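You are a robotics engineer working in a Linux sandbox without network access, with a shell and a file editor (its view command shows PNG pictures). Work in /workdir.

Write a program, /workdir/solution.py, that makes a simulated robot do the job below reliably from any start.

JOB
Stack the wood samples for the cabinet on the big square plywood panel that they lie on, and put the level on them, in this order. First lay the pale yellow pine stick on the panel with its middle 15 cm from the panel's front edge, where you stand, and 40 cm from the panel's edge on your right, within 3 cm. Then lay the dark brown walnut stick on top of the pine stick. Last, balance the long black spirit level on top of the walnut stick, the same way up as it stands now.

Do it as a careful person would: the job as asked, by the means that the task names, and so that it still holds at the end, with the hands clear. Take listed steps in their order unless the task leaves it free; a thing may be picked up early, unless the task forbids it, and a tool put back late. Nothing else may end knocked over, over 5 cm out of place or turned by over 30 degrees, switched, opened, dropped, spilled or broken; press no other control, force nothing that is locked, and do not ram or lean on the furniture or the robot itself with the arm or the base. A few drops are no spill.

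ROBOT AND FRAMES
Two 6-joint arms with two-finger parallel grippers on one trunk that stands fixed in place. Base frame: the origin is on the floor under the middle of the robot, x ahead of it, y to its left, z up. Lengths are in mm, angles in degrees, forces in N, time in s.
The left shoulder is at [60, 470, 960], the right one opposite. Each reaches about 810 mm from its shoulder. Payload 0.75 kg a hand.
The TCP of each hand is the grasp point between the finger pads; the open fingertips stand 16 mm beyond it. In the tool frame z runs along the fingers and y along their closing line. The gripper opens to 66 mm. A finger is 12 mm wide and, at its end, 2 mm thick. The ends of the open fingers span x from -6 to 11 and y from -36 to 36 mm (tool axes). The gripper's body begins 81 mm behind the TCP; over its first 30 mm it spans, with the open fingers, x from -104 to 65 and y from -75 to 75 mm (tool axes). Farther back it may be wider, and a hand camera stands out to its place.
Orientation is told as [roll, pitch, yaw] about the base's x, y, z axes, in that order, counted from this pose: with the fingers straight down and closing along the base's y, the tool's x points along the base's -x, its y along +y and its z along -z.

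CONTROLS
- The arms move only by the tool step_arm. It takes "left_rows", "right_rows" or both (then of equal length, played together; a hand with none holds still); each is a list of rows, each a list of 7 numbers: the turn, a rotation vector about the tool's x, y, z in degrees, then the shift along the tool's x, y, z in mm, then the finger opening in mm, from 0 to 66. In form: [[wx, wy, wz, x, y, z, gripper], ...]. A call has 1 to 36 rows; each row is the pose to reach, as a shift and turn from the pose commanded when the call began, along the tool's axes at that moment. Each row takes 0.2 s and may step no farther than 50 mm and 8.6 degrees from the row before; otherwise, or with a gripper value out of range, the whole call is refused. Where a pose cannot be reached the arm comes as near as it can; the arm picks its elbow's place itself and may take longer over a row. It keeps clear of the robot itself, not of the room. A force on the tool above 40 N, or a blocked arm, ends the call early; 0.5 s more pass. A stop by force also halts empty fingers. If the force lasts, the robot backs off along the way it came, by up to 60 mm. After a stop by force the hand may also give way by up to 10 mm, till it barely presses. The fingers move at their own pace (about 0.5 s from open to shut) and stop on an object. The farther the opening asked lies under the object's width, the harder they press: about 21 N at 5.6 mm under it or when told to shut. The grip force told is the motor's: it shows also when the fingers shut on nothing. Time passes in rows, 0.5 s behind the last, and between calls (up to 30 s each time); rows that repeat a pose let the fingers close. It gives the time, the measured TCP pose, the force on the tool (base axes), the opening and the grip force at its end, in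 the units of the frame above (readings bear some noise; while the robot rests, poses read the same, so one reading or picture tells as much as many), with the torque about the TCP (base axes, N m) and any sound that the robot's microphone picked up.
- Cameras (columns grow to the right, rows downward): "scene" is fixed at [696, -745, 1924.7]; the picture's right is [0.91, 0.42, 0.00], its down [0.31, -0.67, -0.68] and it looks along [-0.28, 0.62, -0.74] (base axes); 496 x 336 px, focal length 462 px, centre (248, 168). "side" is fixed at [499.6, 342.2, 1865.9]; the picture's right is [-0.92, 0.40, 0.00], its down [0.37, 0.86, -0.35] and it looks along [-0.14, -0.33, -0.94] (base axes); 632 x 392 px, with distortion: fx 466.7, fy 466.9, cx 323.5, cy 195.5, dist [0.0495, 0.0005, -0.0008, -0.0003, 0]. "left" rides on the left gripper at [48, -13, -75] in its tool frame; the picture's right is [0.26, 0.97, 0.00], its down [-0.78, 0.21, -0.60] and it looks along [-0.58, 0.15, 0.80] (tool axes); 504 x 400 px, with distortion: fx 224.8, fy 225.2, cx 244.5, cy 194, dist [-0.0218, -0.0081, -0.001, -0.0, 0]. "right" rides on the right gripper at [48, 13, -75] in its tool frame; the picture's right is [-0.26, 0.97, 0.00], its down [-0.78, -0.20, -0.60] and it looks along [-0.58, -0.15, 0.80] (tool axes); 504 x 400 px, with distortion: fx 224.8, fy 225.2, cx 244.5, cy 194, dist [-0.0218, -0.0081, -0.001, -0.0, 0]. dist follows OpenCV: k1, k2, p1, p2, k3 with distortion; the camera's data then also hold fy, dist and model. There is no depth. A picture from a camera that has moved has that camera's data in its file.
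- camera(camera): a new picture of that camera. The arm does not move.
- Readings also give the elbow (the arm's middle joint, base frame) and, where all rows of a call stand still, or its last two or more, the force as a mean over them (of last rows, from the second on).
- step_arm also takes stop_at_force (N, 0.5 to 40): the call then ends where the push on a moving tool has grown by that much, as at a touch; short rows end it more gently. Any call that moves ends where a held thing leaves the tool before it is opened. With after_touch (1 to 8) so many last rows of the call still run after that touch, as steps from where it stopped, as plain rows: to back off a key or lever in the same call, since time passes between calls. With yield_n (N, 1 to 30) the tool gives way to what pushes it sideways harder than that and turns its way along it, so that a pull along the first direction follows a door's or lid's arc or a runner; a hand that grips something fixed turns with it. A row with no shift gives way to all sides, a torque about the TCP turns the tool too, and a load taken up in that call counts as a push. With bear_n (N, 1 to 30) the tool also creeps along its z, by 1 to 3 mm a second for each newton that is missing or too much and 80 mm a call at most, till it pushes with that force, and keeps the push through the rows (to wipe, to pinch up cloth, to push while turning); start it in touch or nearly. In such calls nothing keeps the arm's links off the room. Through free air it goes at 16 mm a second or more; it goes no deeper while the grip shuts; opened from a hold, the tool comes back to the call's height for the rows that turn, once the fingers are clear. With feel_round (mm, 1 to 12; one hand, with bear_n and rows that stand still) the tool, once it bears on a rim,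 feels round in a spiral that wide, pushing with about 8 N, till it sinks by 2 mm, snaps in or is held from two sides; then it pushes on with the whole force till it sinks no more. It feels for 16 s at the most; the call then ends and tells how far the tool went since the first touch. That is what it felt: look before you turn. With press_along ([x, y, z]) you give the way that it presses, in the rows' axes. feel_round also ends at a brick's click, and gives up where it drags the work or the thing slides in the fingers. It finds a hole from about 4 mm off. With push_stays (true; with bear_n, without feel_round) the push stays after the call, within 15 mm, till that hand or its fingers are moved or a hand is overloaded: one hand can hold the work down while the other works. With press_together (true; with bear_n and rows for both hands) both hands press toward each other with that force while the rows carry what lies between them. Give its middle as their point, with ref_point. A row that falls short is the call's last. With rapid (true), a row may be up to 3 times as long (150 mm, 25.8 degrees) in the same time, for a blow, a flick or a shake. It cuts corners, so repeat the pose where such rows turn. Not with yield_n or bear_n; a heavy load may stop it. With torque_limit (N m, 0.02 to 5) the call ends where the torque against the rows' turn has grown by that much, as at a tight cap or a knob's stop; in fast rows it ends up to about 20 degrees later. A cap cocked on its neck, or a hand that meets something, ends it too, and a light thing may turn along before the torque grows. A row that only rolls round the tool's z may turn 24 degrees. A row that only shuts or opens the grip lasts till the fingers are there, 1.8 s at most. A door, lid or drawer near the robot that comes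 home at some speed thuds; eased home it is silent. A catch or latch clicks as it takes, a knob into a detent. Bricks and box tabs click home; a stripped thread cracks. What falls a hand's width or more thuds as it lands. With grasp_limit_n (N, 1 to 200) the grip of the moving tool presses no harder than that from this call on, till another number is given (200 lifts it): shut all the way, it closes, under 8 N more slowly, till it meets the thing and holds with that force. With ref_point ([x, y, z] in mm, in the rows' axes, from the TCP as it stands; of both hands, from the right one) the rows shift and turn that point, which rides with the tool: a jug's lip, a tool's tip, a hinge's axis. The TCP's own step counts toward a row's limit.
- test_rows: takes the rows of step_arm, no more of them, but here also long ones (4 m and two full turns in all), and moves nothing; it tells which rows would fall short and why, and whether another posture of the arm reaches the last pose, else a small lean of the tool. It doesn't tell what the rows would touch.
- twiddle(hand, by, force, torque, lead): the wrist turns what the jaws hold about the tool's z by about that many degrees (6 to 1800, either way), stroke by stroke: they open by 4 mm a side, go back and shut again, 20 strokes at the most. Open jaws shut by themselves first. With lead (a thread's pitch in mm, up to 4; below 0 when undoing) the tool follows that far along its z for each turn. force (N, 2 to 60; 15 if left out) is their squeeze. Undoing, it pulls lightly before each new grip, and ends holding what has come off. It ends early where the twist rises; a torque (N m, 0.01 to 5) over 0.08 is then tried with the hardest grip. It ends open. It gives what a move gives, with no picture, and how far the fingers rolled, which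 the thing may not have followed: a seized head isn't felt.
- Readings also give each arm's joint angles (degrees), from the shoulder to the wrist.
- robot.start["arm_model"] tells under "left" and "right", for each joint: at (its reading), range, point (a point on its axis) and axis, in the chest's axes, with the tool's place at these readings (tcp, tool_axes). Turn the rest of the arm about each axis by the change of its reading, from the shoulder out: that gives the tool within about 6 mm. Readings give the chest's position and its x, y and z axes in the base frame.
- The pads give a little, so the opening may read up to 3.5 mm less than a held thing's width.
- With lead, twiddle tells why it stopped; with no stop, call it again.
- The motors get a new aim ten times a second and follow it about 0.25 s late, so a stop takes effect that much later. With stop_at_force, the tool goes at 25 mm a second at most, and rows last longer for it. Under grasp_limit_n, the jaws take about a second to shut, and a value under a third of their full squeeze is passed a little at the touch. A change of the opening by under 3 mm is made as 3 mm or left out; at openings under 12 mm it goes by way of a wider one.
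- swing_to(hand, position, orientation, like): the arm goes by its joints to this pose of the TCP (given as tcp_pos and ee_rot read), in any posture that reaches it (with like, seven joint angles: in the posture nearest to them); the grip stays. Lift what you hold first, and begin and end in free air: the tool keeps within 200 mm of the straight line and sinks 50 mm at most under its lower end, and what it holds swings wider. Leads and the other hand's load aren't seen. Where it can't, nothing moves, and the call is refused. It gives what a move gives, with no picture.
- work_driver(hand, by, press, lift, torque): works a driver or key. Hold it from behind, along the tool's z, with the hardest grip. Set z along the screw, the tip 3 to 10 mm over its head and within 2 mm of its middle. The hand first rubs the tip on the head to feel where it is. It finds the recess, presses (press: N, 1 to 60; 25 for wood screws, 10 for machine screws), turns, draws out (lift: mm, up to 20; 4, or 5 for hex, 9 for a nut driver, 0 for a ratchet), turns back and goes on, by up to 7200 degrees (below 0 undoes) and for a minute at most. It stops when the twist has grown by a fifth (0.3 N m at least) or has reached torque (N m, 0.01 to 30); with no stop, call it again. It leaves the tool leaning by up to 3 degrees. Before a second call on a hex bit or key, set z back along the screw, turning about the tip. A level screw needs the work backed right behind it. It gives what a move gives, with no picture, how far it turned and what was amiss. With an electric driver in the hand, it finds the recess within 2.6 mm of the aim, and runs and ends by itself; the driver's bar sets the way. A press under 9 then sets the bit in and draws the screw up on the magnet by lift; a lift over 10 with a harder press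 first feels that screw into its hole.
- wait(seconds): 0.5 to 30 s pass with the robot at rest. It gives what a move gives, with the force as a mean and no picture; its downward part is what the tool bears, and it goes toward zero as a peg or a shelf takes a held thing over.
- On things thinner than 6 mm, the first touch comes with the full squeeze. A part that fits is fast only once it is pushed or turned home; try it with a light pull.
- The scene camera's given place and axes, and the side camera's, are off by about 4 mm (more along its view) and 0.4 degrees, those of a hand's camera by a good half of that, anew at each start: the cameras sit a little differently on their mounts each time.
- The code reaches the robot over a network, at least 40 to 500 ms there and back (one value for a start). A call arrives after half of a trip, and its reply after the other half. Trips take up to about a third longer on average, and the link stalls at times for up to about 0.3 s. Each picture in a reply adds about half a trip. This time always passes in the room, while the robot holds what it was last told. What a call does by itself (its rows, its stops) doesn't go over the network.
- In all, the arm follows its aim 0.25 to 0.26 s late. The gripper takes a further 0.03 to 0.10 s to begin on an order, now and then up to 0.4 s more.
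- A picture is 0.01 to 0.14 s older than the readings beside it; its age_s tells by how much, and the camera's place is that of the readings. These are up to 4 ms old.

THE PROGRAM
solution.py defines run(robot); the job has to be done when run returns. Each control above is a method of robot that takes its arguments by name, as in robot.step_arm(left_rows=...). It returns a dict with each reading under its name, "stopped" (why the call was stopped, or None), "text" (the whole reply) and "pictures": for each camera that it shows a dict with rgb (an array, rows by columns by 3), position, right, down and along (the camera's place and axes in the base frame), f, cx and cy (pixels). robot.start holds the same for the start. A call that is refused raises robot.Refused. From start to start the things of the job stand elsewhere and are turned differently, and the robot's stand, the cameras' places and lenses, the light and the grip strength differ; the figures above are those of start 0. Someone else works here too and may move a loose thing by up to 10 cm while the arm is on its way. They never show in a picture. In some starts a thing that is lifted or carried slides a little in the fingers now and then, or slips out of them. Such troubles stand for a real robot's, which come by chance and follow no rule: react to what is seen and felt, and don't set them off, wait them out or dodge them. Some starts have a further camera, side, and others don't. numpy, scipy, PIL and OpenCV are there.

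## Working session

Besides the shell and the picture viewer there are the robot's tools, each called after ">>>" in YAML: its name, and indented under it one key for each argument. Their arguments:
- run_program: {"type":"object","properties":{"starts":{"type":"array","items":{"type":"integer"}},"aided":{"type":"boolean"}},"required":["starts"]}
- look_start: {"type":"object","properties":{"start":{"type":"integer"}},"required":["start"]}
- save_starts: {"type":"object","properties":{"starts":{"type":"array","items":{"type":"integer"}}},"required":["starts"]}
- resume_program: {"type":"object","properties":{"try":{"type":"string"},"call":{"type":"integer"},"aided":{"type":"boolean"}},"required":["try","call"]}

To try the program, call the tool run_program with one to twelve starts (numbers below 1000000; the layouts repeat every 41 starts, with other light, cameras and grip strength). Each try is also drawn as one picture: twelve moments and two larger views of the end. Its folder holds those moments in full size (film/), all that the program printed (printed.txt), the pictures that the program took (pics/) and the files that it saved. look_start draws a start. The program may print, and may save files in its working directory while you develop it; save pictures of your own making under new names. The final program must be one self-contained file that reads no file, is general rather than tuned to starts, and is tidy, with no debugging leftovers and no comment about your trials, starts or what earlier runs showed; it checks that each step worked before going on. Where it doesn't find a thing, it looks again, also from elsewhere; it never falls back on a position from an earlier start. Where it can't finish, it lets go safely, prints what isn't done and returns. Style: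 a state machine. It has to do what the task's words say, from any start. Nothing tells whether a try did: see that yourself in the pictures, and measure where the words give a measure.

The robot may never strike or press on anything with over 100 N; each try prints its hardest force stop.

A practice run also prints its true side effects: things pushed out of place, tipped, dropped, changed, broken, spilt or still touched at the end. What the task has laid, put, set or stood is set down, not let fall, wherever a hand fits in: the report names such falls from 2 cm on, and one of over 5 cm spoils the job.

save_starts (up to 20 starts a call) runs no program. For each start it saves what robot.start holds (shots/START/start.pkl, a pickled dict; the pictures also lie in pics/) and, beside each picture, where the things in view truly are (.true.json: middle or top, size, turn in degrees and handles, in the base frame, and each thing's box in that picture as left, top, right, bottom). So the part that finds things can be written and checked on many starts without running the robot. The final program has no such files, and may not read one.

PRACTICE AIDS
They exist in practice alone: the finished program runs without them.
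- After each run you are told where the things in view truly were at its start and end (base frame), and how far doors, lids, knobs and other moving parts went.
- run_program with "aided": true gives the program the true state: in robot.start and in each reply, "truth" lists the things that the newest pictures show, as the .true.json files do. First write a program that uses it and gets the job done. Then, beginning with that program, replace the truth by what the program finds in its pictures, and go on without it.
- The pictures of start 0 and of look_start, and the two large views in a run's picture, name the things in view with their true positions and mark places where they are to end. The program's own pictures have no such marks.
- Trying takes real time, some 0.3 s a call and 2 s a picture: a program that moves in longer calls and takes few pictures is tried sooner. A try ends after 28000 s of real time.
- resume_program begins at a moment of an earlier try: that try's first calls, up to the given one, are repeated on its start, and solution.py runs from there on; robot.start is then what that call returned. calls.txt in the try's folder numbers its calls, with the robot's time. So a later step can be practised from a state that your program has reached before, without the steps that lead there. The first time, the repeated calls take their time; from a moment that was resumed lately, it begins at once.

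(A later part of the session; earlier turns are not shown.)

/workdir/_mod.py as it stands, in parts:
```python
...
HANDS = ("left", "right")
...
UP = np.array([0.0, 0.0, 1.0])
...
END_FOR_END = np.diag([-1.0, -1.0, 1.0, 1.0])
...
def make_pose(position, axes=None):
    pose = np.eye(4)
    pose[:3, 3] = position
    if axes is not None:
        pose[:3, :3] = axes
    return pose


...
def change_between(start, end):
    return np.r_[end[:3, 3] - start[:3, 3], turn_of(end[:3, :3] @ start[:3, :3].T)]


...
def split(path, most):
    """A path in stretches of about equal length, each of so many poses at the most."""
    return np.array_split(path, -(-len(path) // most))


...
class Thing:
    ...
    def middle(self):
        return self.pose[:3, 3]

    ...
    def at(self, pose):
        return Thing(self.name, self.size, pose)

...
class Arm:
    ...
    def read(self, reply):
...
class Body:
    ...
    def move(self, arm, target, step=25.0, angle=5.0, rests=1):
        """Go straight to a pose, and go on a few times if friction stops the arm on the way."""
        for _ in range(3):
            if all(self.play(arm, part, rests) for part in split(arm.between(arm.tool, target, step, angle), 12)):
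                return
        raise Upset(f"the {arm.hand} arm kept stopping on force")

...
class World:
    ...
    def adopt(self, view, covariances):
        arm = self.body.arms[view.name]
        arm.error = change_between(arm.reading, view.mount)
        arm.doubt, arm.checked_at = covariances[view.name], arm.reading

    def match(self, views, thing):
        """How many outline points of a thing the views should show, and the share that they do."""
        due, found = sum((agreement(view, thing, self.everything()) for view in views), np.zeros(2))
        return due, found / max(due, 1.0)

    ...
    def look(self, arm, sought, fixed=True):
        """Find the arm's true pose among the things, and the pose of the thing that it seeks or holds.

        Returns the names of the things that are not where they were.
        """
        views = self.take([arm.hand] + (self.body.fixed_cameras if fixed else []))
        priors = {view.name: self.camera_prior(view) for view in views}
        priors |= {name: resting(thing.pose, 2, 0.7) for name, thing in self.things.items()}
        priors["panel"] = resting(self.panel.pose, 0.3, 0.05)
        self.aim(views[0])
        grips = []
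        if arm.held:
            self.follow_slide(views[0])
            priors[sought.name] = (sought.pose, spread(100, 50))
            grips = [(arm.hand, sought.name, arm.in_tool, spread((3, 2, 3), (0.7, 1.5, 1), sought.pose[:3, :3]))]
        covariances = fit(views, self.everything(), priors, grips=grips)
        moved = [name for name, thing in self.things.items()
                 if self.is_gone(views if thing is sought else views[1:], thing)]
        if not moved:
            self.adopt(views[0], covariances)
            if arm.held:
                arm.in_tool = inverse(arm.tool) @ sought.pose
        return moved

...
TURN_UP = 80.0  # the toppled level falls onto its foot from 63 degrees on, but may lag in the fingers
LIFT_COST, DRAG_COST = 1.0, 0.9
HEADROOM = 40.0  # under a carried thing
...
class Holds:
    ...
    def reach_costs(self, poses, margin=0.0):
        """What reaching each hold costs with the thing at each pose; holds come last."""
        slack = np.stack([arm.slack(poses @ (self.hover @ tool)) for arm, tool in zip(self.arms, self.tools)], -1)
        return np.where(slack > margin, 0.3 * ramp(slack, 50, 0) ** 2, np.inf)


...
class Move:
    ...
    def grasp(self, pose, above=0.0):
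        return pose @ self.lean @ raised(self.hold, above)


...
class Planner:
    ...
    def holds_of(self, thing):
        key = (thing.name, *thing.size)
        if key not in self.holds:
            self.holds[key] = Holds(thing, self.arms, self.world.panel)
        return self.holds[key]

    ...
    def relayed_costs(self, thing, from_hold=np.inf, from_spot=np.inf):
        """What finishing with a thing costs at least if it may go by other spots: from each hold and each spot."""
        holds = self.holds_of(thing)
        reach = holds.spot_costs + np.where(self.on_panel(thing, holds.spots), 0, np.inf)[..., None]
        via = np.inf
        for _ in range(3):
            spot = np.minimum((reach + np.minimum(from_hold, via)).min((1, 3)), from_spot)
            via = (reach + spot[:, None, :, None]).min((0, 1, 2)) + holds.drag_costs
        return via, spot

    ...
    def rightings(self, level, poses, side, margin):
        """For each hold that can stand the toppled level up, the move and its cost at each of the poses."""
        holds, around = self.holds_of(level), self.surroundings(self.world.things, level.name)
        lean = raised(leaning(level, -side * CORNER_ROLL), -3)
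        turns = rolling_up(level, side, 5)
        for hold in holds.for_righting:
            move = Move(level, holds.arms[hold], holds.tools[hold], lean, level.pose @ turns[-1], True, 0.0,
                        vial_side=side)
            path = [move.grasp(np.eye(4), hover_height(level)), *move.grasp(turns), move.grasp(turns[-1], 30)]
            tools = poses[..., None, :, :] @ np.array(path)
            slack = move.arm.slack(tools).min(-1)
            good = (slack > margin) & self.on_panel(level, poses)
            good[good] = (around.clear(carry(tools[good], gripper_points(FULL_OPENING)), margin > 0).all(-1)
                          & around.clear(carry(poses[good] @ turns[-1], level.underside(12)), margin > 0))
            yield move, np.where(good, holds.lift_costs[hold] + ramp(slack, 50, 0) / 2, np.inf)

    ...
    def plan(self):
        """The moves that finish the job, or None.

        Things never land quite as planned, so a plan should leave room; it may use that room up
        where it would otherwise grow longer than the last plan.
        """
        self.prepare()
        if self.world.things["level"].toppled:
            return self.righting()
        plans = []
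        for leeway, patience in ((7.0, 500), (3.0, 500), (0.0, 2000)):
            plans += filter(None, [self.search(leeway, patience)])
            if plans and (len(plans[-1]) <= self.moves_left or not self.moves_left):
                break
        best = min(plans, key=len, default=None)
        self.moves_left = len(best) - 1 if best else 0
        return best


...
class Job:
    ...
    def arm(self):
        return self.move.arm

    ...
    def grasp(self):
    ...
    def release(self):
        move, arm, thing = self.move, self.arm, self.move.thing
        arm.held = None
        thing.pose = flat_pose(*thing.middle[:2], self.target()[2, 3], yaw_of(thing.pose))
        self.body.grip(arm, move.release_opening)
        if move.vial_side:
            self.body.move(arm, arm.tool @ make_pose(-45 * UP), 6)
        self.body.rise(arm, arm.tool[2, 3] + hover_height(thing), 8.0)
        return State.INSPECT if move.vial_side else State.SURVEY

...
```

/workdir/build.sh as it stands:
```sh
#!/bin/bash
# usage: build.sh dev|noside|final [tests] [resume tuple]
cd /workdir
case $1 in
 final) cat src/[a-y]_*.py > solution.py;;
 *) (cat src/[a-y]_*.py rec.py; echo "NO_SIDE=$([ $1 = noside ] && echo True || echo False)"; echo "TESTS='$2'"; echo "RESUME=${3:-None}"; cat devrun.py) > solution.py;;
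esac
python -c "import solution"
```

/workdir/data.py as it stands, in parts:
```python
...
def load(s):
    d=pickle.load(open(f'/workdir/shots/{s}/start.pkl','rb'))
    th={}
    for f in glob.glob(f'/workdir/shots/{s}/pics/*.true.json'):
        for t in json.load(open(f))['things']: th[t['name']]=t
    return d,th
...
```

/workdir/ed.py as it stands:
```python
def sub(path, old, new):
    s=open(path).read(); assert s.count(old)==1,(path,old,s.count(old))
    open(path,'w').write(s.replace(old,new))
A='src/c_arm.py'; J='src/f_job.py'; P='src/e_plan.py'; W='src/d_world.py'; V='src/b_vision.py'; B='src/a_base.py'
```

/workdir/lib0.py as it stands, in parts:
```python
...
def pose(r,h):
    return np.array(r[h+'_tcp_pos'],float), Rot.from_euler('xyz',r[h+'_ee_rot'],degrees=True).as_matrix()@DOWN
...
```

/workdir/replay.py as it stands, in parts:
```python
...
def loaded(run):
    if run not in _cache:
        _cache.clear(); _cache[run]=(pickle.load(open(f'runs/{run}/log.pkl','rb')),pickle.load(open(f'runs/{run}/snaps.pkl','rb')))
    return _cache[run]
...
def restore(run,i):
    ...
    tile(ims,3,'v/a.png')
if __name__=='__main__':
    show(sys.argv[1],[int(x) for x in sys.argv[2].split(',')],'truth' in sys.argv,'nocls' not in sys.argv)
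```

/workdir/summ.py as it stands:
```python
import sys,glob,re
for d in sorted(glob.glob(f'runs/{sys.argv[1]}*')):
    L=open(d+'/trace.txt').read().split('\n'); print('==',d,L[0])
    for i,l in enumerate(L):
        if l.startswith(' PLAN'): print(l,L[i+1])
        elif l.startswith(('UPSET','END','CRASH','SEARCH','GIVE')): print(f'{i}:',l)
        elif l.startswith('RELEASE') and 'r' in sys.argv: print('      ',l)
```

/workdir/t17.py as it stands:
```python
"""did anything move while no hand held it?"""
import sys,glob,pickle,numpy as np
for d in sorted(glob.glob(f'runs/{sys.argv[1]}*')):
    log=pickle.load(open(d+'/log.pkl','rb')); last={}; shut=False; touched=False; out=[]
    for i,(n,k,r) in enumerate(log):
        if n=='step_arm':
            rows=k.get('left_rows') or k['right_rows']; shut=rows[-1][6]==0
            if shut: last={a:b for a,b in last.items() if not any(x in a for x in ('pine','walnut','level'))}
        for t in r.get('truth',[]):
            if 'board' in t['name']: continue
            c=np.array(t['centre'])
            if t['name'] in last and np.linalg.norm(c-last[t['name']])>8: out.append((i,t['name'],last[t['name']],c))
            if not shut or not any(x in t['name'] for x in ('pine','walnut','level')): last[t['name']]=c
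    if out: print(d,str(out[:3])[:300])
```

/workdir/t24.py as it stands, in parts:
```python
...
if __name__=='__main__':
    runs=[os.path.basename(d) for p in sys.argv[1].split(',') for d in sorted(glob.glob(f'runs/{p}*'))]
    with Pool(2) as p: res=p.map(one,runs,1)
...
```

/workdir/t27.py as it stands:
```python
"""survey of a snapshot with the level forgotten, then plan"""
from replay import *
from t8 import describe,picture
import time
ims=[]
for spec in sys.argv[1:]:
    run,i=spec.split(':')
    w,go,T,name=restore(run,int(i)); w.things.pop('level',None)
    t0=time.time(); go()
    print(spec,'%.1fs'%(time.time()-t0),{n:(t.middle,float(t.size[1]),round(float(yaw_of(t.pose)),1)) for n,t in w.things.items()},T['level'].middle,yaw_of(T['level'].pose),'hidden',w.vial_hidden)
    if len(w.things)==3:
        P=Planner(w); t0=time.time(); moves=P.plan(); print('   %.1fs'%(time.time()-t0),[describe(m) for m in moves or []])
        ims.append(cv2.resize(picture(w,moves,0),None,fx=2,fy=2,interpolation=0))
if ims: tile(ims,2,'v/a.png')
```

```bash
cd /workdir && export OMP_NUM_THREADS=1; python - <<'E'
from ed import *
sub(P,'''        holds = self.holds_of(thing)
        poses = np.array([thing.pose @ holds.leans, thing.pose @ END_FOR_END @ holds.leans])
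        return holds.reach_costs(poses) + (holds.rolls[:, None] / 32) ** 2
''','''        holds, key = self.holds_of(thing), thing.pose.tobytes()
        if key not in self.values:
            poses = np.array([thing.pose @ holds.leans, thing.pose @ END_FOR_END @ holds.leans])
            self.values[key] = holds.reach_costs(poses) + (holds.rolls[:, None] / 32) ** 2
        return self.values[key].copy()
''')
sub(P,'holds, key = self.holds_of(thing), thing.pose.tobytes()','holds, key = self.holds_of(thing), (thing.name, thing.pose.tobytes())')
sub(P,'((7.0, 500), (3.0, 500), (0.0, 2000))','((7.0, 1500), (3.0, 800), (0.0, 3000))')
E
python -c "import dev"; time timeout 570 python loop.py 0-29,200-229 > v/loop1.txt; cat v/loop1.txt
```

```text
207 base 6 ok 8 moves 17s
229 base 16 ok 7 moves 153s
ok 60 of 60 moves 5.17 time 9.8 rolled 0.53 drags 1.85
real	6m12.801s
user	9m54.216s
sys	0m0.851s
```

```bash
cd /workdir && export OMP_NUM_THREADS=1; cat > t33.py <<'E'
"""statistics of looks with an empty hand: surprise of the arm's error, and gain from a shift along the thing"""
from replay import *
from multiprocessing import Pool
import os
def one(run):
    cv2.setNumThreads(1); log,snaps=loaded(run); out=[]
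    for i,(name,n,a,k,S) in enumerate(snaps[:40]):
        if name!='look' or S['arms'][a[0]]['held']: continue
        try:
            w,go,T,_=restore(run,i); arm=w.body.arms[a[0]]; thing=w.things[a[1]]
            pri=[]; cp=w.camera_prior
            def cp2(v):
                r=cp(v)
                if v.name in HANDS: pri.append(r)
                return r
            w.camera_prior=cp2; before=thing.middle.copy(); flags=go()
        except Exception as e: continue
        d=change_between(pri[0][0],w.views[0].mount); chi=d@pri[0][1]@d
        sc=[]
        for s in (0,-100,-70,-40,40,70,100):
            due,share=w.match(w.views,thing.at(thing.pose@make_pose((s,0,0)))); sc.append(due*(2*share-1))
        err=T[a[1]].pose[:3,:3].T@(before-T[a[1]].middle) if T and a[1] in T else np.full(3,np.nan)
        out.append((run,i,a[1],len(w.views),flags,chi,max(sc[1:])-sc[0],sc[0],err,d))
    return out
if __name__=='__main__':
    runs=[os.path.basename(d) for p in sys.argv[1].split(',') for d in sorted(glob.glob(f'runs/{p}*'))]
    with Pool(2) as p: res=sum(p.map(one,runs,1),[])
    pickle.dump(res,open('v/t33.pkl','wb'))
E
time timeout 570 python t33.py 011,012,013,014,025; python - <<'E'
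import pickle,numpy as np
np.set_printoptions(precision=1,suppress=True,linewidth=200)
R=pickle.load(open('v/t33.pkl','rb'))
N=[r for r in R if np.linalg.norm(r[8][:2])<18 and not r[4]]
print(len(R),len(N)); print('chi',np.percentile([r[5] for r in N],[50,90,99,100]),'gain',np.percentile([r[6] for r in N],[50,90,99,100]))
for r in N:
    if r[5]>16 or r[6]>0: print('N',r[:5],'chi %.1f gain %.1f of %.0f'%r[5:8],r[8],r[9])
for r in R:
    if not any(r is x for x in N): print('S',r[:5],'chi %.1f gain %.1f of %.0f'%r[5:8],r[8][:2])
E
```

```text
650 608
chi [ 1.2  5.2 17.1 53.2] gain [-29.   -6.8  -0.6  15.9]
N ('011_start15', 20, 'level', 1, []) chi 2.8 gain 0.5 of 59 [-1.4  1.4  0.2] [ 1.   0.2 -3.1 -0.2  0.1 -0.2]
N ('011_start7', 2, 'pine', 1, []) chi 18.5 gain -70.0 of 101 [ 5.5 -5.6 -0. ] [-2.4  0.6 -0.4 -0.3 -1.7 -0.2]
N ('012_start25', 2, 'pine', 1, []) chi 17.6 gain -28.0 of 78 [ 0.6  1.1 -0. ] [-2.2  1.7  0.2  0.  -1.5  0.6]
N ('013_start47', 2, 'level', 2, []) chi 23.7 gain -15.6 of 162 [ -8.9 -10.1  -0. ] [-4.7  9.9 13.4  2.4 -2.8  1.9]
N ('013_start47', 3, 'level', 1, []) chi 53.2 gain -7.2 of 100 [ -9.1 -10.2  -0. ] [  5.6  -1.1 -11.6  -1.3   0.7   0.1]
N ('013_start47', 24, 'level', 1, []) chi 17.1 gain -4.0 of 104 [-6.9 -6.9 -0. ] [-3.3  0.  -7.  -0.7 -1.2  0.3]
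N ('014_start60', 24, 'level', 2, []) chi 11.0 gain 5.2 of 35 [-8.1 -9.1  0. ] [-6.6  0.3 -3.4 -0.5 -0.9  1. ]
N ('014_start60', 25, 'level', 1, []) chi 1.1 gain 8.9 of 31 [-8.1 -8.3  0. ] [-0.4  0.6  0.3  0.2 -0.1 -0.4]
N ('025_start88', 9, 'level', 1, []) chi 17.1 gain -6.7 of 99 [ 3.  -1.9 -0. ] [ 1.2  0.3 -5.  -0.6 -0.6  0.2]
N ('025_start93', 11, 'pine', 2, []) chi 38.2 gain -41.0 of 107 [-0.3 -0.5 -0. ] [-23.6   1.1  15.9  -1.6   1.2  -0.8]
N ('025_start93', 24, 'level', 1, []) chi 0.2 gain 15.9 of 36 [11.3 -2.9 -0. ] [ 0.  -0.1 -0.9  0.   0.1  0.1]
N ('025_start97', 33, 'level', 1, []) chi 0.9 gain 0.3 of 42 [-11.3  -2.1  -0. ] [ 0.7 -0.9 -0.8 -0.1  0.  -0.2]
N ('025_start98', 20, 'pine', 2, []) chi 19.8 gain -58.0 of 113 [ 0.1 -3.5 -0. ] [  7.7 -13.7  13.1  -2.7   3.3   0. ]
S ('014_start57', 26, 'level', 2, []) chi 1.2 gain -3.2 of 40 [-30.2   9.6]
S ('014_start57', 27, 'level', 1, []) chi 1.0 gain 2.5 of 12 [-30.8  10. ]
S ('014_start57', 29, 'level', 2, []) chi 0.5 gain -5.0 of 44 [-32.3   9.6]
S ('014_start57', 30, 'level', 1, []) chi 0.7 gain 4.5 of 10 [-32.2  10. ]
S ('014_start57', 32, 'level', 2, []) chi 0.5 gain -5.0 of 39 [-32.3   9.6]
S ('014_start57', 33, 'level', 1, []) chi 0.9 gain 6.4 of 8 [-32.3   9.9]
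S ('014_start57', 35, 'level', 2, []) chi 0.7 gain -5.0 of 39 [-32.3   9.6]
S ('014_start57', 36, 'level', 1, []) chi 1.0 gain 4.3 of 9 [-32.3   9.9]
S ('014_start57', 38, 'level', 2, []) chi 0.9 gain -3.0 of 39 [-32.3   9.6]
S ('014_start57', 39, 'level', 1, []) chi 0.9 gain 4.5 of 10 [-32.3   9.8]
S ('025_start88', 26, 'level', 2, ['level']) chi 1.5 gain 25.0 of -81 [ 59.4 -86. ]
S ('025_start89', 2, 'pine', 2, ['pine']) chi 27.0 gain -6.0 of 69 [ 25.7 -35.6]
S ('025_start89', 8, 'level', 2, []) chi 1.6 gain 12.9 of 31 [68.9 -3.2]
S ('025_start89', 9, 'level', 1, []) chi 0.1 gain 11.8 of -13 [68.8  2.5]
S ('025_start89', 15, 'walnut', 2, ['walnut']) chi 4.7 gain 43.0 of -117 [  5.1 105.6]
S ('025_start90', 2, 'pine', 2, []) chi 17.3 gain -20.0 of 61 [-22.6 -28. ]
S ('025_start90', 3, 'pine', 1, []) chi 3.5 gain -33.0 of 91 [-20.3 -27.7]
S ('025_start90', 10, 'pine', 2, ['pine']) chi 25.8 gain 50.0 of -45 [91.6 15.1]
S ('025_start90', 13, 'pine', 2, ['pine']) chi 2.4 gain 62.0 of -110 [-13.8 -65.1]
S ('025_start91', 8, 'walnut', 2, []) chi 2.6 gain 25.0 of 84 [ 39.9 -11.4]
S ('025_start91', 9, 'walnut', 1, []) chi 0.3 gain 18.0 of 52 [39.8 -6.1]
S ('025_start91', 16, 'level', 2, ['level']) chi 14.5 gain 41.3 of -126 [44.9 50.7]
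S ('025_start93', 2, 'walnut', 2, ['walnut']) chi 39.9 gain 22.0 of 30 [ 16.6 -32.5]
S ('025_start93', 8, 'pine', 2, ['pine']) chi 18.6 gain 16.0 of 2 [41.8 25.5]
S ('025_start94', 2, 'pine', 2, []) chi 5.1 gain 24.0 of 20 [-88.6   2.5]
S ('025_start94', 3, 'pine', 1, []) chi 0.7 gain 12.0 of -2 [-88.6  -1.1]
S ('025_start94', 7, 'pine', 2, ['pine']) chi 4.8 gain 32.0 of 8 [67.7 -3. ]
S ('025_start94', 16, 'walnut', 2, ['walnut']) chi 1.5 gain 7.0 of -81 [51.7 73.7]
S ('025_start95', 2, 'level', 2, ['level']) chi 4.0 gain 37.2 of -69 [-15.6  67.1]
S ('025_start95', 11, 'walnut', 2, []) chi 12.5 gain -28.0 of 95 [-28.9 -15.8]
S ('025_start95', 12, 'walnut', 1, []) chi 4.7 gain -39.0 of 79 [-21.5  -0.4]
S ('025_start96', 2, 'walnut', 2, ['walnut']) chi 1.3 gain 32.0 of -122 [ 58.7 -26.9]
S ('025_start96', 5, 'walnut', 2, ['walnut']) chi 0.8 gain 27.0 of -115 [30.2 12.3]
S ('025_start96', 8, 'walnut', 2, ['walnut']) chi 1.3 gain 41.0 of -139 [ -8.8 -67.3]
S ('025_start97', 11, 'pine', 2, ['pine']) chi 25.3 gain 57.0 of -94 [-65.2 -25.6]
S ('025_start97', 20, 'walnut', 2, ['walnut']) chi 3.5 gain 49.0 of -107 [-38.2 -34.3]
S ('025_start97', 23, 'walnut', 2, ['walnut']) chi 1.7 gain 44.0 of -119 [-61.9  18.2]
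S ('025_start98', 8, 'level', 2, ['level']) chi 3.5 gain 26.3 of -96 [ 0.6 22.8]
S ('025_start98', 11, 'level', 2, ['level']) chi 0.4 gain 20.7 of -101 [-78.5  51.5]
S ('025_start98', 14, 'level', 2, ['level']) chi 0.6 gain 40.5 of -119 [-27.4  81.5]
S ('025_start99', 14, 'level', 2, ['level']) chi 26.6 gain 28.1 of -48 [-84.2 -39.8]
S ('025_start99', 20, 'level', 2, ['level']) chi 0.9 gain 13.5 of -87 [ 4.9 15.9]
real	3m40.002s
user	6m54.734s
sys	0m4.954s
```

```bash
cd /workdir && grep -n -B6 -A3 "passed its limit" runs/025_start90/trace.txt | cut -c1-230; sed -n '64,104p' runs/025_start90/trace.txt | grep -v "^   #" | cut -c1-250
```

```text
359-   #266 t389 l n5 g54 [590.8, 126.2, 972.3] [3.2, -34.5, -62.8] F [13.3, -6.5, 6.2] w 53.7 0.1   
360-   #267 t390 l n3 g54 [590.0, 125.8, 970.0] [3.4, -34.1, -63.4] F [-3.7, 2.7, 2.4] w 53.7 0.1   
361-   #268 t392 l n2 g54 [589.6, 126.4, 956.5] [2.2, -32.9, -62.6] F [-23.2, 12.1, -5.4] w 53.7 0.2   
362-   #269 t393 l n2 g54 [591.3, 126.0, 959.4] [2.3, -33.2, -62.3] F [-11.0, 4.8, -0.6] w 53.7 0.2   
363-   #270 t395 l n4 g0 [591.7, 125.7, 959.4] [2.5, -33.4, -62.5] F [2.8, -1.1, 4.3] w 23.6 32.8   
364-LIFT [ 58.5  91.9 -76.2  -0.1   0.0 -20.5]
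365:   #271 t397 l n10 g0 [573.7, 136.8, 1037.6] [0.2, -29.7, -61.1] F [-27.9, 15.2, -15.4] w 23.6 32.8 stopped in row 10 (left hand): the force on the tool passed its limit at 40 N (the readings are from after the stop); the comm
366:   #272 t399 l n5 g0 [575.4, 136.2, 1044.6] [0.5, -29.9, -61.2] F [-29.4, 15.1, -16.1] w 23.6 33.0 stopped in row 5 (left hand): the force on the tool passed its limit at 40 N (the readings are from after the stop); the comman
367-   #273 t401 l n4 g0 [572.1, 136.3, 1054.0] [1.0, -31.3, -61.5] F [34.5, -17.3, 7.5] w 23.6 33.4   
368-   #274 t402 l n4 g0 [566.0, 138.9, 1081.1] [2.5, -33.4, -62.4] F [33.0, -18.5, 8.8] w 23.6 33.0   
369- LOOK[36] 0.5s [] err [-3.8  2.4  1.5 -1.5  1.7  1.3] sd [1.3 1.5 1.0 0.1 0.3 0.3] l(581,110,1080|-59.6) w(502,63,993|-39.1) p(501,65,955|-40.0)  TRUTH p(505,65,955|-40.0 t0.0) w(506,64,993|-39.0 t0.0) l(583,113,1077|120.0 t0.
 WATCH 0.2s off [  3.7 -25.4  45.9  -0.5   0.4 -11.6] in hand [-2.7 -1.4 -1.4  0.3  1.1  0.4]  TRUTH p(510,140,999|-3.0 t2.0) w(461,-108,947|-32.0 t0.0) l(687,176,955|77.0 t0.0)
 WATCH 0.1s off [ 1.0 -1.0 43.9 -0.5 -0.3 -0.3] in hand [-2.7 -1.4 -1.4  0.3  1.1  0.4]  TRUTH p(507,164,996|8.0 t3.0) w(461,-108,947|-32.0 t0.0) l(687,176,955|77.0 t0.0)
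LINE_UP [-0.9  2.2 28.1 -0.1 -0.2  0.3]
 LOOK[7] 0.5s [] err [-11.4   3.4   1.2  -3.9   1.3  -5.4] sd [2.6 1.9 2.7 0.6 0.8 1.1] l(685,177,955|76.4) w(456,-110,947|147.9) p(503,170,984|1.5)  TRUTH p(506,167,981|9.0 t3.0) w(461,-108,947|-32.0 t0.0) l(687,176,955|77.0 t0.0)
      off [11.7 27.7 28.7  0.3 -1.9  1.6] in hand [-5.8 -1.0 -1.3  0.2  3.7  0.7]
 LOOK[8] 0.5s [] err [-12.5   5.0   0.0  -3.1   1.2  -4.8] sd [2.2 1.9 2.8 0.5 0.8 1.1] l(685,177,955|76.4) w(456,-110,947|147.9) p(494,143,970|0.2)  TRUTH p(495,139,968|7.0 t1.0) w(461,-108,947|-32.0 t0.0) l(687,176,955|77.0 t0.0)
      off [ 2.1  0.9 15.2  0.8 -0.9  0.3] in hand [-8.0 -0.8 -1.9  0.1  4.4  0.9]
SET_DOWN [ 2.1  0.9 15.2  0.8 -0.9  0.3]
RELEASE [ 0.2 -0.9  2.2  0.5 -1.3 -0.2]
SURVEY 
 SURVEY[9] 0.4s corner True goal [500.6  65.2] l(685,177,955|76.4) w(456,-110,947|147.9) p(490,137,955|7.2)  TRUTH p(494,137,955|7.0 t0.0) w(461,-108,947|-32.0 t0.0) l(687,176,955|77.0 t0.0)
PLAN 
 PLAN 1.8s
    pine L lift s-18 p24 r0 o66/66 (490,136,7)->(500,65,-40) z42 c1.4
    walnut R drag s-72 p0 r-14 o66/62 (455,-110,147)->(395,-50,105) z0 c1.3
    walnut L lift s0 p34 r0 o62/62 (395,-50,-74)->(500,65,-40) z87 c1.5
    level L drag s-206 p0 r41 o66/54 (684,176,-103)->(605,100,-59) z0 c2.7
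    level L lift s-36 p34 r0 o54/54 (605,100,-59)->(500,65,-40) z118 c1.7
APPROACH 
TEST shift pine 96
 LOOK[10] 0.5s ['pine'] err [-12.5   5.0   0.0  -3.1   1.2  -4.8] sd [2.2 1.9 2.8 0.5 0.8 1.1] l(685,176,955|76.4) w(456,-110,947|147.9) p(583,158,955|-0.4)  TRUTH p(494,137,955|7.0 t0.0) w(461,-108,947|-32.0 t0.0) l(687,176,955|77.0 t0.0)
UPSET the pine was not where it had been
RECOVER 
```

```bash
cd /workdir && export OMP_NUM_THREADS=1; python - <<'E'
from ed import *
sub(W,'''        if not moved:
            self.adopt(views[0], covariances)''','''        if fixed and not arm.held and self.shifted_lengthwise(views, sought):
            moved.append(sought.name)
        if not moved:
            self.adopt(views[0], covariances)''')
s=open(W).read()
s+='''
    def shifted_lengthwise(self, views, thing):
        """Whether the outline fits clearly better some way along the thing, which its long edges do not betray."""
        places = [thing.at(thing.pose @ make_pose((shift, 0, 0))) for shift in (0, -100, -70, -40, 40, 70, 100)]
        scores = [due * (2 * share - 1) for due, share in (self.match(views, place) for place in places)]
        return max(scores) > scores[0] + 10
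'''
open(W,'w').write(s)
E
./build.sh final; python replay.py 025_start94 2 nocls | head -1 | cut -c1-60;  python replay.py 025_start89 8 nocls | head -1| cut -c1-60; grep -n "LOOK\[2[3-6]\]\|UPSET\|TEST" runs/025_start93/trace.txt | cut -c1-260; grep -n "LOOK\[2[3-6]\]\|UPSET\|TEST" runs/014_start60/trace.txt | cut -c1-260; python replay.py 025_start93 23,24 nocls | cut -c1-200
```

```text
2 look ['pine'] {'level': (array([643.6, -46.3, 955. ]), 73.
8 look ['level'] {'level': (array([ 665.1, -214.8,  955. ]),
21:TEST shift walnut 36
26:UPSET the walnut was not where it had been
80:TEST shift pine 50
84:UPSET the pine was not where it had been
208:TEST shift level 16
212: LOOK[23] 0.3s [] err [ 4.9 -1.6  4.3 -0.2 -0.1 -0.5] sd [1.3 2.2 2.1 0.3 0.7 0.3] l(597,-25,955|95.2) w(403,-20,993|90.6) p(403,-22,955|-89.9)  TRUTH p(402,-21,955|270.0 t0.0) w(403,-20,993|90.0 t0.0) l(595,-36,955|94.0 t0.0)
215: LOOK[24] 0.3s [] err [ 4.9 -1.8  3.4 -0.2 -0.0 -0.4] sd [1.7 2.7 1.7 0.3 0.7 0.3] l(597,-24,955|95.2) w(403,-20,993|90.6) p(403,-22,955|-89.9)  TRUTH p(402,-21,955|270.0 t0.0) w(403,-20,993|90.0 t0.0) l(595,-36,955|94.0 t0.0)
252: LOOK[26] 0.4s [] err [ 2.1 -4.4  0.5 -0.5  0.6 -1.0] sd [0.7 1.3 0.9 0.3 0.2 0.3] l(501,-164,955|89.4) w(403,-21,993|90.5) p(402,-22,955|-90.1)  TRUTH p(402,-21,955|270.0 t0.0) w(403,-20,993|90.0 t0.0) l(499,-163,955|89.0 t0.0)
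215: LOOK[24] 0.3s [] err [-6.0  7.6 -9.0  2.5 -2.9 -0.2] sd [1.1 2.4 1.6 0.2 0.4 0.2] l(431,32,1031|-91.9) w(444,30,993|90.4) p(445,27,955|-89.8)  TRUTH p(453,18,955|-90.0 t0.0) w(452,21,993|90.0 t0.0) l(439,24,1031|-92.0 t0.0)
217: LOOK[25] 0.3s [] err [-6.4  8.3 -8.6  2.7 -3.0 -0.5] sd [1.3 2.6 1.4 0.2 0.4 0.3] l(431,32,1031|-91.4) w(444,30,993|90.4) p(445,27,955|-89.8)  TRUTH p(453,18,955|-90.0 t0.0) w(452,21,993|90.0 t0.0) l(439,24,1031|-92.0 t0.0)
226: LOOK[26] 0.5s [] err [-6.2  8.2 -8.8  2.8 -3.0 -0.5] sd [1.3 2.7 1.2 0.3 0.3 0.3] l(426,32,1083|-90.7) w(444,30,993|90.6) p(445,27,955|-89.8)  TRUTH p(453,18,955|-90.0 t0.0) w(452,21,993|90.0 t0.0) l(434,26,1083|-91.0 t2.0)
23 look [] {'level': (array([597.1, -24.5, 955. ]), 95.1), 'walnut': (array([402.8, -20.3, 993.3]), 90.6), 'pine': (array([403.1, -22.3, 955. ]), -89.9)}
    level [('right', [80.0, 71.0], np.float64(0.0)), ('scene', [41.0, 34.0], np.float64(0.0))]
    walnut [('right', [0.0, 0.0], np.float64(0.0)), ('scene', [33.0, 31.0], np.float64(0.0))]
    pine [('right', [0.0, 0.0], np.float64(0.0)), ('scene', [9.0, 9.0], np.float64(0.0))]
24 look [] {'level': (array([597.1, -24.4, 955. ]), 95.2), 'walnut': (array([402.7, -20.3, 993.3]), 90.6), 'pine': (array([403.1, -22.3, 955. ]), -89.9)}
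    level [('right', [90.0, 63.0], np.float64(0.0))]
    walnut [('right', [0.0, 0.0], np.float64(0.0))]
    pine [('right', [0.0, 0.0], np.float64(0.0))]
```

View /workdir/v/a.png

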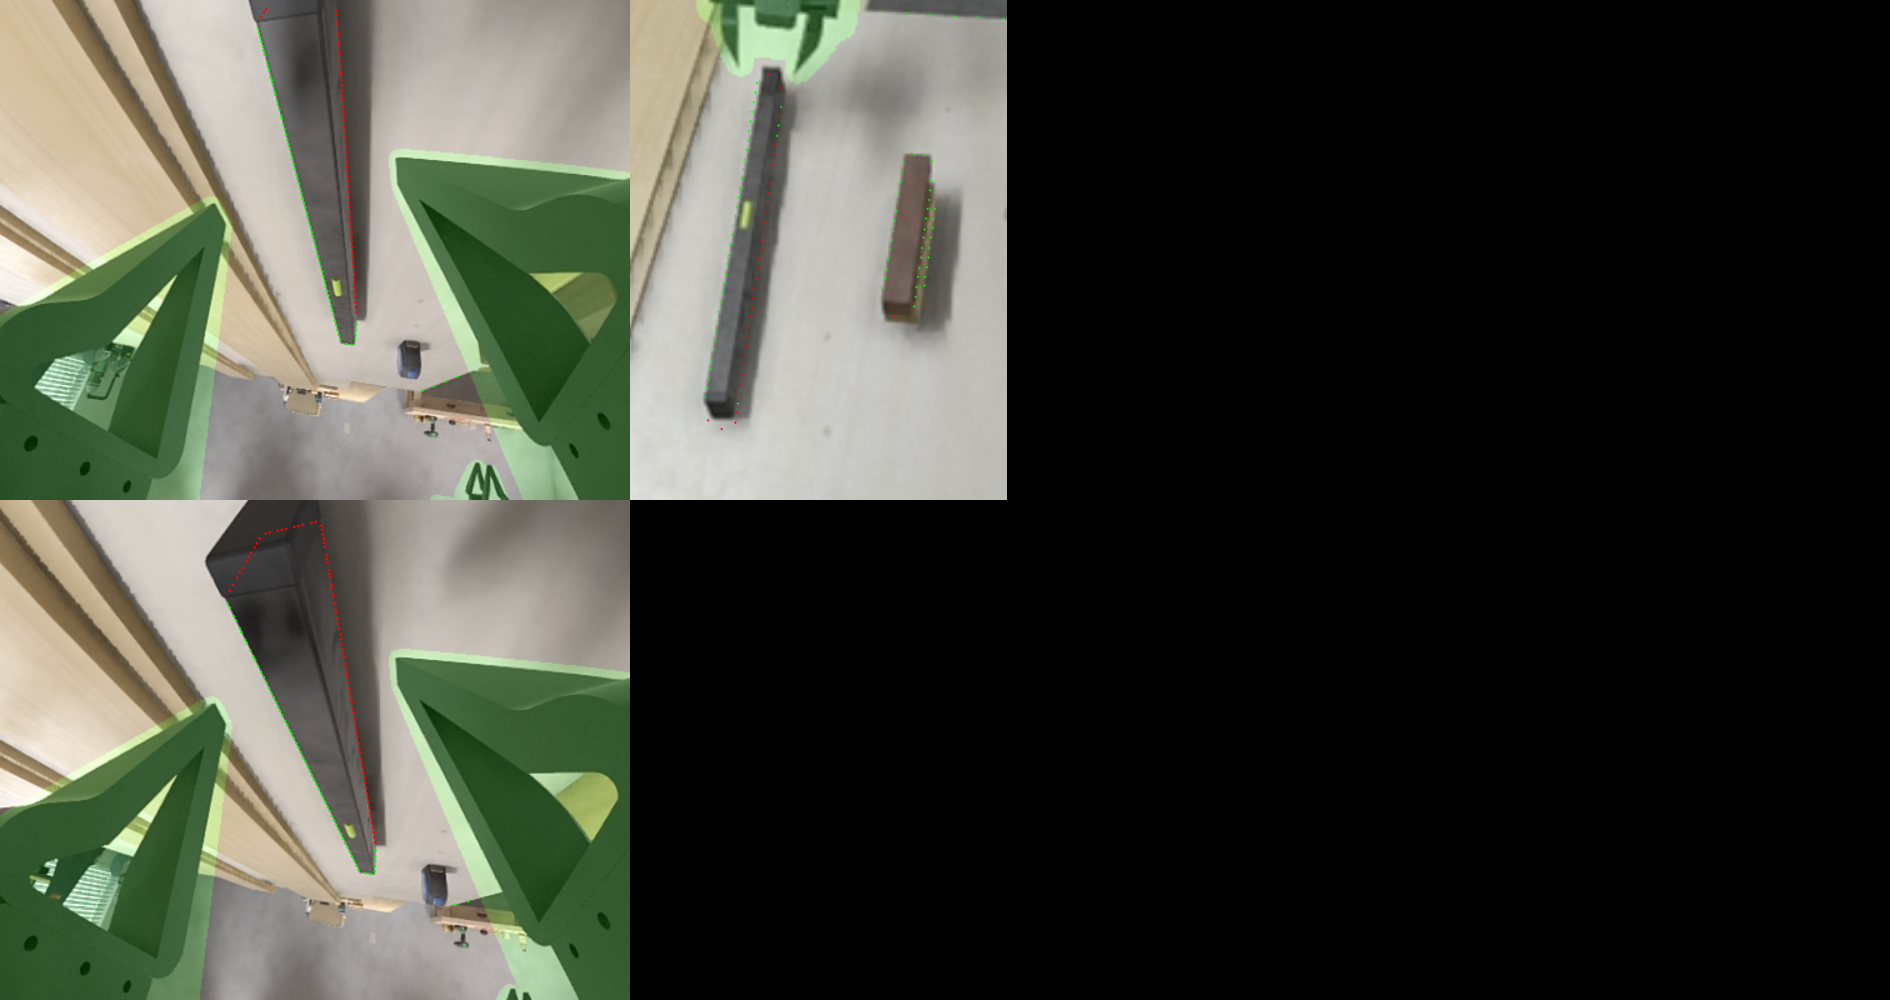

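```bash
cd /workdir && export OMP_NUM_THREADS=1; python - <<'E'
from ed import *
sub(P,'''LIFT_COST, DRAG_COST''','''BACK_OFF = make_pose((0, 0, -45))  # of the tool, from the level that it has stood up
LIFT_COST, DRAG_COST''')
sub(P,'*move.grasp(turns), move.grasp(turns[-1], 30)]','*move.grasp(turns), move.grasp(turns[-1]) @ BACK_OFF]')
sub(J,'arm.tool @ make_pose(-45 * UP)','arm.tool @ BACK_OFF')
E
./build.sh dev; python t27.py 020_start83:19 021_start82:2 022_start83:2 023_start84:1 024_start86:2 | grep RIGHT | cut -c1-300
```

```text
   2.5s ['l R drag s-206 p0 r0 o66/66 ->(429,-276,45) z0 c1.1', 'l R RIGHT+1 s0 p12 r-18 o66/66 ->(451,-298,45) z0 c1.1']
   2.7s ['l L drag s-206 p0 r0 o66/66 ->(491,325,-29) z0 c1.0', 'l L RIGHT-1 s0 p12 r18 o66/66 ->(506,352,-29) z0 c1.0']
   2.2s ['l R drag s-206 p0 r0 o66/66 ->(429,-276,45) z0 c1.1', 'l R RIGHT+1 s0 p12 r-18 o66/66 ->(451,-298,45) z0 c1.1']
   1.8s ['l R drag s-206 p0 r0 o66/66 ->(479,-381,30) z0 c1.0', 'l R RIGHT+1 s0 p12 r-18 o66/66 ->(495,-408,30) z0 c1.2']
   2.2s ['l L drag s-18 p0 r0 o66/66 ->(489,318,-29) z0 c1.0', 'l L RIGHT+1 s0 p0 r-18 o66/66 ->(474,292,-29) z0 c1.0']
```

>>> run_program:
  starts: [139,101,102,103,104,105,106,107,108,109,110,111]
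  aided: true

```text
start 139: the program ran to its end; ended at 377 s after 275 calls; force stops 0; side effects: none; picture: runs/026_start139/film.png
truly, at the start (base frame, mm): pine offcut middle [574.0, 220.0, 955.0], turned -90.0 degrees; square plywood panel middle [1114.0, 339.0, 926.0], turned -89.0 degrees; walnut offcut middle [490.0, -233.0, 947.0], turned 6.0 degrees; spirit level middle [576.0, -25.0, 955.0], turned 145.0 degrees
truly, at the end (base frame, mm): pine offcut middle [505.0, -30.0, 955.0], turned 139.0 degrees; square plywood panel middle [1114.0, 339.0, 926.0], turned -89.0 degrees; walnut offcut middle [509.0, -27.0, 993.0], turned 50.0 degrees; spirit level middle [509.0, -27.0, 1031.0], turned 49.0 degrees

start 101: the program ran to its end; ended at 253 s after 203 calls; force stops 0; side effects: none; picture: runs/026_start101/film.png
truly, at the start (base frame, mm): pine offcut middle [413.0, 123.0, 955.0], turned -90.0 degrees; square plywood panel middle [1064.0, 389.0, 926.0], turned -89.0 degrees; walnut offcut middle [506.0, -209.0, 947.0], turned 87.0 degrees; spirit level middle [621.0, 76.0, 955.0], turned -100.0 degrees; tape measure middle [500.0, 380.0, 965.0], turned -90.0 degrees
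truly, at the end (base frame, mm): pine offcut middle [449.0, 21.0, 955.0], turned -140.0 degrees; square plywood panel middle [1064.0, 389.0, 926.0], turned -89.0 degrees; walnut offcut middle [445.0, 25.0, 993.0], turned 129.0 degrees; spirit level middle [444.0, 25.0, 1031.0], turned -52.0 degrees; tape measure middle [500.0, 380.0, 965.0], turned -90.0 degrees

start 102: the program ran to its end; ended at 297 s after 200 calls; force stops 0; side effects: none; picture: runs/026_start102/film.png
truly, at the start (base frame, mm): pine offcut middle [458.0, 251.0, 955.0], turned -90.0 degrees; square plywood panel middle [1064.0, 339.0, 926.0], turned -89.0 degrees; walnut offcut middle [425.0, -57.0, 947.0], turned -126.0 degrees; spirit level middle [612.0, 2.0, 955.0], turned -89.0 degrees; tape measure middle [500.0, 330.0, 965.0], turned -90.0 degrees
truly, at the end (base frame, mm): pine offcut middle [454.0, -35.0, 955.0], turned -141.0 degrees; square plywood panel middle [1064.0, 339.0, 926.0], turned -89.0 degrees; walnut offcut middle [453.0, -37.0, 993.0], turned -51.0 degrees; spirit level middle [455.0, -38.0, 1031.0], turned -52.0 degrees; tape measure middle [500.0, 330.0, 965.0], turned -90.0 degrees

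start 103: the program ran to its end; ended at 222 s after 173 calls; force stops 2, the hardest at 40 N; side effects: none; picture: runs/026_start103/film.png
truly, at the start (base frame, mm): pine offcut middle [496.0, 251.0, 955.0], turned -90.0 degrees; square plywood panel middle [1014.0, 339.0, 926.0], turned -89.0 degrees; walnut offcut middle [414.0, -255.0, 947.0], turned 81.0 degrees; spirit level middle [514.0, -58.0, 955.0], turned -91.0 degrees; tape measure middle [450.0, 330.0, 965.0], turned -90.0 degrees
truly, at the end (base frame, mm): pine offcut middle [407.0, -26.0, 955.0], turned -40.0 degrees; square plywood panel middle [1014.0, 339.0, 926.0], turned -89.0 degrees; walnut offcut middle [407.0, -25.0, 993.0], turned 51.0 degrees; spirit level middle [406.0, -24.0, 1031.0], turned -129.0 degrees; tape measure middle [450.0, 330.0, 965.0], turned -90.0 degrees

start 104: the program ran to its end; ended at 263 s after 175 calls; force stops 0; side effects: none; picture: runs/026_start104/film.png
truly, at the start (base frame, mm): pine offcut middle [351.0, 169.0, 955.0], turned -90.0 degrees; square plywood panel middle [1014.0, 389.0, 926.0], turned -89.0 degrees; walnut offcut middle [394.0, -75.0, 947.0], turned -35.0 degrees; spirit level middle [591.0, 79.0, 955.0], turned -76.0 degrees; tape measure middle [450.0, 380.0, 965.0], turned -90.0 degrees
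truly, at the end (base frame, mm): pine offcut middle [405.0, 16.0, 955.0], turned -140.0 degrees; square plywood panel middle [1014.0, 389.0, 926.0], turned -89.0 degrees; walnut offcut middle [405.0, 14.0, 993.0], turned -51.0 degrees; spirit level middle [406.0, 13.0, 1031.0], turned -51.0 degrees; tape measure middle [450.0, 380.0, 965.0], turned -90.0 degrees

start 105: the program ran to its end; ended at 393 s after 279 calls; force stops 1, the hardest at 40 N; side effects: none; picture: runs/026_start105/film.png
truly, at the start (base frame, mm): pine offcut middle [479.0, 109.0, 955.0], turned -90.0 degrees; square plywood panel middle [1114.0, 239.0, 926.0], turned -89.0 degrees; walnut offcut middle [550.0, -182.0, 947.0], turned 136.0 degrees; spirit level middle [699.0, -116.0, 955.0], turned 100.0 degrees; tape measure middle [550.0, 230.0, 965.0], turned -90.0 degrees
truly, at the end (base frame, mm): pine offcut middle [506.0, -128.0, 955.0], turned 129.0 degrees; square plywood panel middle [1114.0, 239.0, 926.0], turned -89.0 degrees; walnut offcut middle [508.0, -128.0, 993.0], turned -140.0 degrees; spirit level middle [509.0, -127.0, 1031.0], turned 39.0 degrees

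start 106: the program ran to its end; ended at 307 s after 208 calls; force stops 0; side effects: none; picture: runs/026_start106/film.png
truly, at the start (base frame, mm): pine offcut middle [462.0, 93.0, 955.0], turned -90.0 degrees; square plywood panel middle [1064.0, 289.0, 926.0], turned -89.0 degrees; walnut offcut middle [577.0, -265.0, 947.0], turned 25.0 degrees; spirit level middle [506.0, -64.0, 955.0], turned -24.0 degrees; tape measure middle [500.0, 280.0, 965.0], turned -90.0 degrees
truly, at the end (base frame, mm): pine offcut middle [456.0, -78.0, 955.0], turned 111.0 degrees; square plywood panel middle [1064.0, 289.0, 926.0], turned -89.0 degrees; walnut offcut middle [456.0, -76.0, 993.0], turned 21.0 degrees; spirit level middle [457.0, -73.0, 1031.0], turned 21.0 degrees

start 107: the program ran to its end; ended at 249 s after 169 calls; force stops 0; side effects: none; picture: runs/026_start107/film.png
truly, at the start (base frame, mm): pine offcut middle [321.0, 44.0, 955.0], turned -90.0 degrees; square plywood panel middle [1014.0, 289.0, 926.0], turned -89.0 degrees; walnut offcut middle [372.0, -189.0, 947.0], turned 4.0 degrees; spirit level middle [580.0, -57.0, 955.0], turned 100.0 degrees; tape measure middle [450.0, 280.0, 965.0], turned -90.0 degrees
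truly, at the end (base frame, mm): pine offcut middle [407.0, -76.0, 955.0], turned -59.0 degrees; square plywood panel middle [1014.0, 289.0, 926.0], turned -89.0 degrees; walnut offcut middle [407.0, -77.0, 993.0], turned 32.0 degrees; spirit level middle [407.0, -76.0, 1031.0], turned 31.0 degrees; tape measure middle [450.0, 280.0, 965.0], turned -90.0 degrees

start 108: the program ran to its end; ended at 190 s after 142 calls; force stops 0; side effects: none; picture: runs/026_start108/film.png
truly, at the start (base frame, mm): pine offcut middle [322.0, -146.0, 955.0], turned -90.0 degrees; square plywood panel middle [1014.0, -61.0, 926.0], turned -89.0 degrees; walnut offcut middle [411.0, -642.0, 947.0], turned -76.0 degrees; spirit level middle [538.0, -479.0, 955.0], turned -88.0 degrees; tape measure middle [450.0, -70.0, 965.0], turned -90.0 degrees
truly, at the end (base frame, mm): pine offcut middle [404.0, -432.0, 955.0], turned -59.0 degrees; square plywood panel middle [1014.0, -61.0, 926.0], turned -89.0 degrees; walnut offcut middle [404.0, -433.0, 993.0], turned -149.0 degrees; spirit level middle [403.0, -433.0, 1031.0], turned -148.0 degrees

start 109: the program ran to its end; ended at 250 s after 168 calls; force stops 0; side effects: none; picture: runs/026_start109/film.png
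truly, at the start (base frame, mm): pine offcut middle [391.0, 67.0, 955.0], turned -90.0 degrees; square plywood panel middle [1014.0, 289.0, 926.0], turned -89.0 degrees; walnut offcut middle [332.0, -175.0, 947.0], turned -78.0 degrees; spirit level middle [572.0, 16.0, 955.0], turned 96.0 degrees; tape measure middle [450.0, 280.0, 965.0], turned -90.0 degrees
truly, at the end (base frame, mm): pine offcut middle [406.0, -85.0, 955.0], turned -171.0 degrees; square plywood panel middle [1014.0, 289.0, 926.0], turned -89.0 degrees; walnut offcut middle [405.0, -84.0, 993.0], turned -81.0 degrees; spirit level middle [405.0, -83.0, 1031.0], turned 99.0 degrees; tape measure middle [450.0, 280.0, 965.0], turned -90.0 degrees

start 110: the program ran to its end; ended at 248 s after 197 calls; force stops 0; side effects: none; picture: runs/026_start110/film.png
truly, at the start (base frame, mm): pine offcut middle [364.0, 154.0, 955.0], turned -90.0 degrees; square plywood panel middle [1064.0, 389.0, 926.0], turned -89.0 degrees; walnut offcut middle [473.0, -56.0, 947.0], turned -163.0 degrees; spirit level middle [638.0, -9.0, 955.0], turned -93.0 degrees; tape measure middle [500.0, 380.0, 965.0], turned -90.0 degrees
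truly, at the end (base frame, mm): pine offcut middle [455.0, 21.0, 955.0], turned -139.0 degrees; square plywood panel middle [1064.0, 389.0, 926.0], turned -89.0 degrees; walnut offcut middle [459.0, 23.0, 993.0], turned -50.0 degrees; spirit level middle [460.0, 23.0, 1031.0], turned -50.0 degrees; tape measure middle [500.0, 380.0, 965.0], turned -90.0 degrees

start 111: the program ran to its end; ended at 593 s after 373 calls; force stops 13, the hardest at 40 N; side effects: none; picture: runs/026_start111/film.png
truly, at the start (base frame, mm): pine offcut middle [510.0, 149.0, 955.0], turned -90.0 degrees; square plywood panel middle [1064.0, 339.0, 926.0], turned -89.0 degrees; walnut offcut middle [454.0, -248.0, 947.0], turned 177.0 degrees; spirit level middle [474.0, -46.0, 955.0], turned -2.0 degrees; tape measure middle [500.0, 330.0, 965.0], turned -90.0 degrees
truly, at the end (base frame, mm): pine offcut middle [455.0, -30.0, 955.0], turned 179.0 degrees; square plywood panel middle [1064.0, 339.0, 926.0], turned -89.0 degrees; walnut offcut middle [456.0, -26.0, 993.0], turned -90.0 degrees; spirit level middle [457.0, -24.0, 1031.0], turned -89.0 degrees; tape measure middle [500.0, 330.0, 965.0], turned -90.0 degrees
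```

```bash
cd /workdir; python summ.py 026 | cut -c1-150 | grep -v "^ PLAN" ; python summ.py 026_start111 | cut -c1-150; python t17.py 026 | cut -c1-200
```

```text
== runs/026_start101 cameras ['scene', 'side']
242: END moves 5 upsets 0
== runs/026_start102 cameras ['scene', 'side']
239: END moves 5 upsets 0
== runs/026_start103 cameras ['scene', 'side']
202: END moves 4 upsets 0
== runs/026_start104 cameras ['scene', 'side']
204: END moves 4 upsets 0
== runs/026_start105 cameras ['scene', 'side']
76: UPSET the right arm stopped: stopped in row 1 (right hand): the force on the tool passed its limit at 40 N (the readings are from after the stop);
337: END moves 7 upsets 1
== runs/026_start106 cameras ['scene', 'side']
247: END moves 5 upsets 0
== runs/026_start107 cameras ['scene', 'side']
198: END moves 4 upsets 0
== runs/026_start108 cameras ['scene', 'side']
162: END moves 3 upsets 0
== runs/026_start109 cameras ['scene', 'side']
197: END moves 4 upsets 0
== runs/026_start110 cameras ['scene', 'side']
236: END moves 5 upsets 0
== runs/026_start111 cameras ['scene', 'side']
182: UPSET the right arm kept stopping on force
231: UPSET the right arm kept stopping on force
276: UPSET the right arm kept stopping on force
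325: UPSET the right arm kept stopping on force
372: UPSET the right arm stopped: stopped in row 9 (right hand): the held thing left the tool; the commanded pose is now the measured one
439: END moves 9 upsets 5
== runs/026_start139 cameras ['scene', 'side']
323: END moves 6 upsets 0
== runs/026_start111 cameras ['scene', 'side']
 PLAN 3.4s     level L drag s-206 p0 r-14 o66/54 (468,-41,-2)->(328,123,-89) z0 c1.4
 PLAN 1.3s     pine L lift s-36 p34 r0 o66/66 (503,152,0)->(448,-25,-90) z42 c1.9
 PLAN 1.3s     walnut R lift s0 p34 r0 o62/62 (445,-243,-2)->(448,-26,89) z87 c1.7
 PLAN 1.0s     level R lift s-36 p34 r0 o54/54 (327,133,90)->(449,-21,90) z118 c1.9
182: UPSET the right arm kept stopping on force
 PLAN 1.4s     level R lift s-36 p34 r0 o54/54 (325,134,90)->(449,-22,90) z118 c2.0
231: UPSET the right arm kept stopping on force
 PLAN 1.3s     level R lift s-36 p34 r0 o54/54 (325,136,91)->(449,-22,90) z118 c2.2
276: UPSET the right arm kept stopping on force
 PLAN 1.2s     level R lift s-36 p34 r0 o54/54 (324,136,91)->(449,-21,90) z118 c2.4
325: UPSET the right arm kept stopping on force
 PLAN 1.2s     level R lift s-36 p34 r0 o54/54 (323,137,91)->(449,-22,90) z118 c2.5
372: UPSET the right arm stopped: stopped in row 9 (right hand): the held thing left the tool; the commanded pose is now the measured one
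 PLAN 1.1s     level R lift s-18 p34 r0 o54/54 (321,131,92)->(449,-22,90) z118 c2.0
439: END moves 9 upsets 5
```

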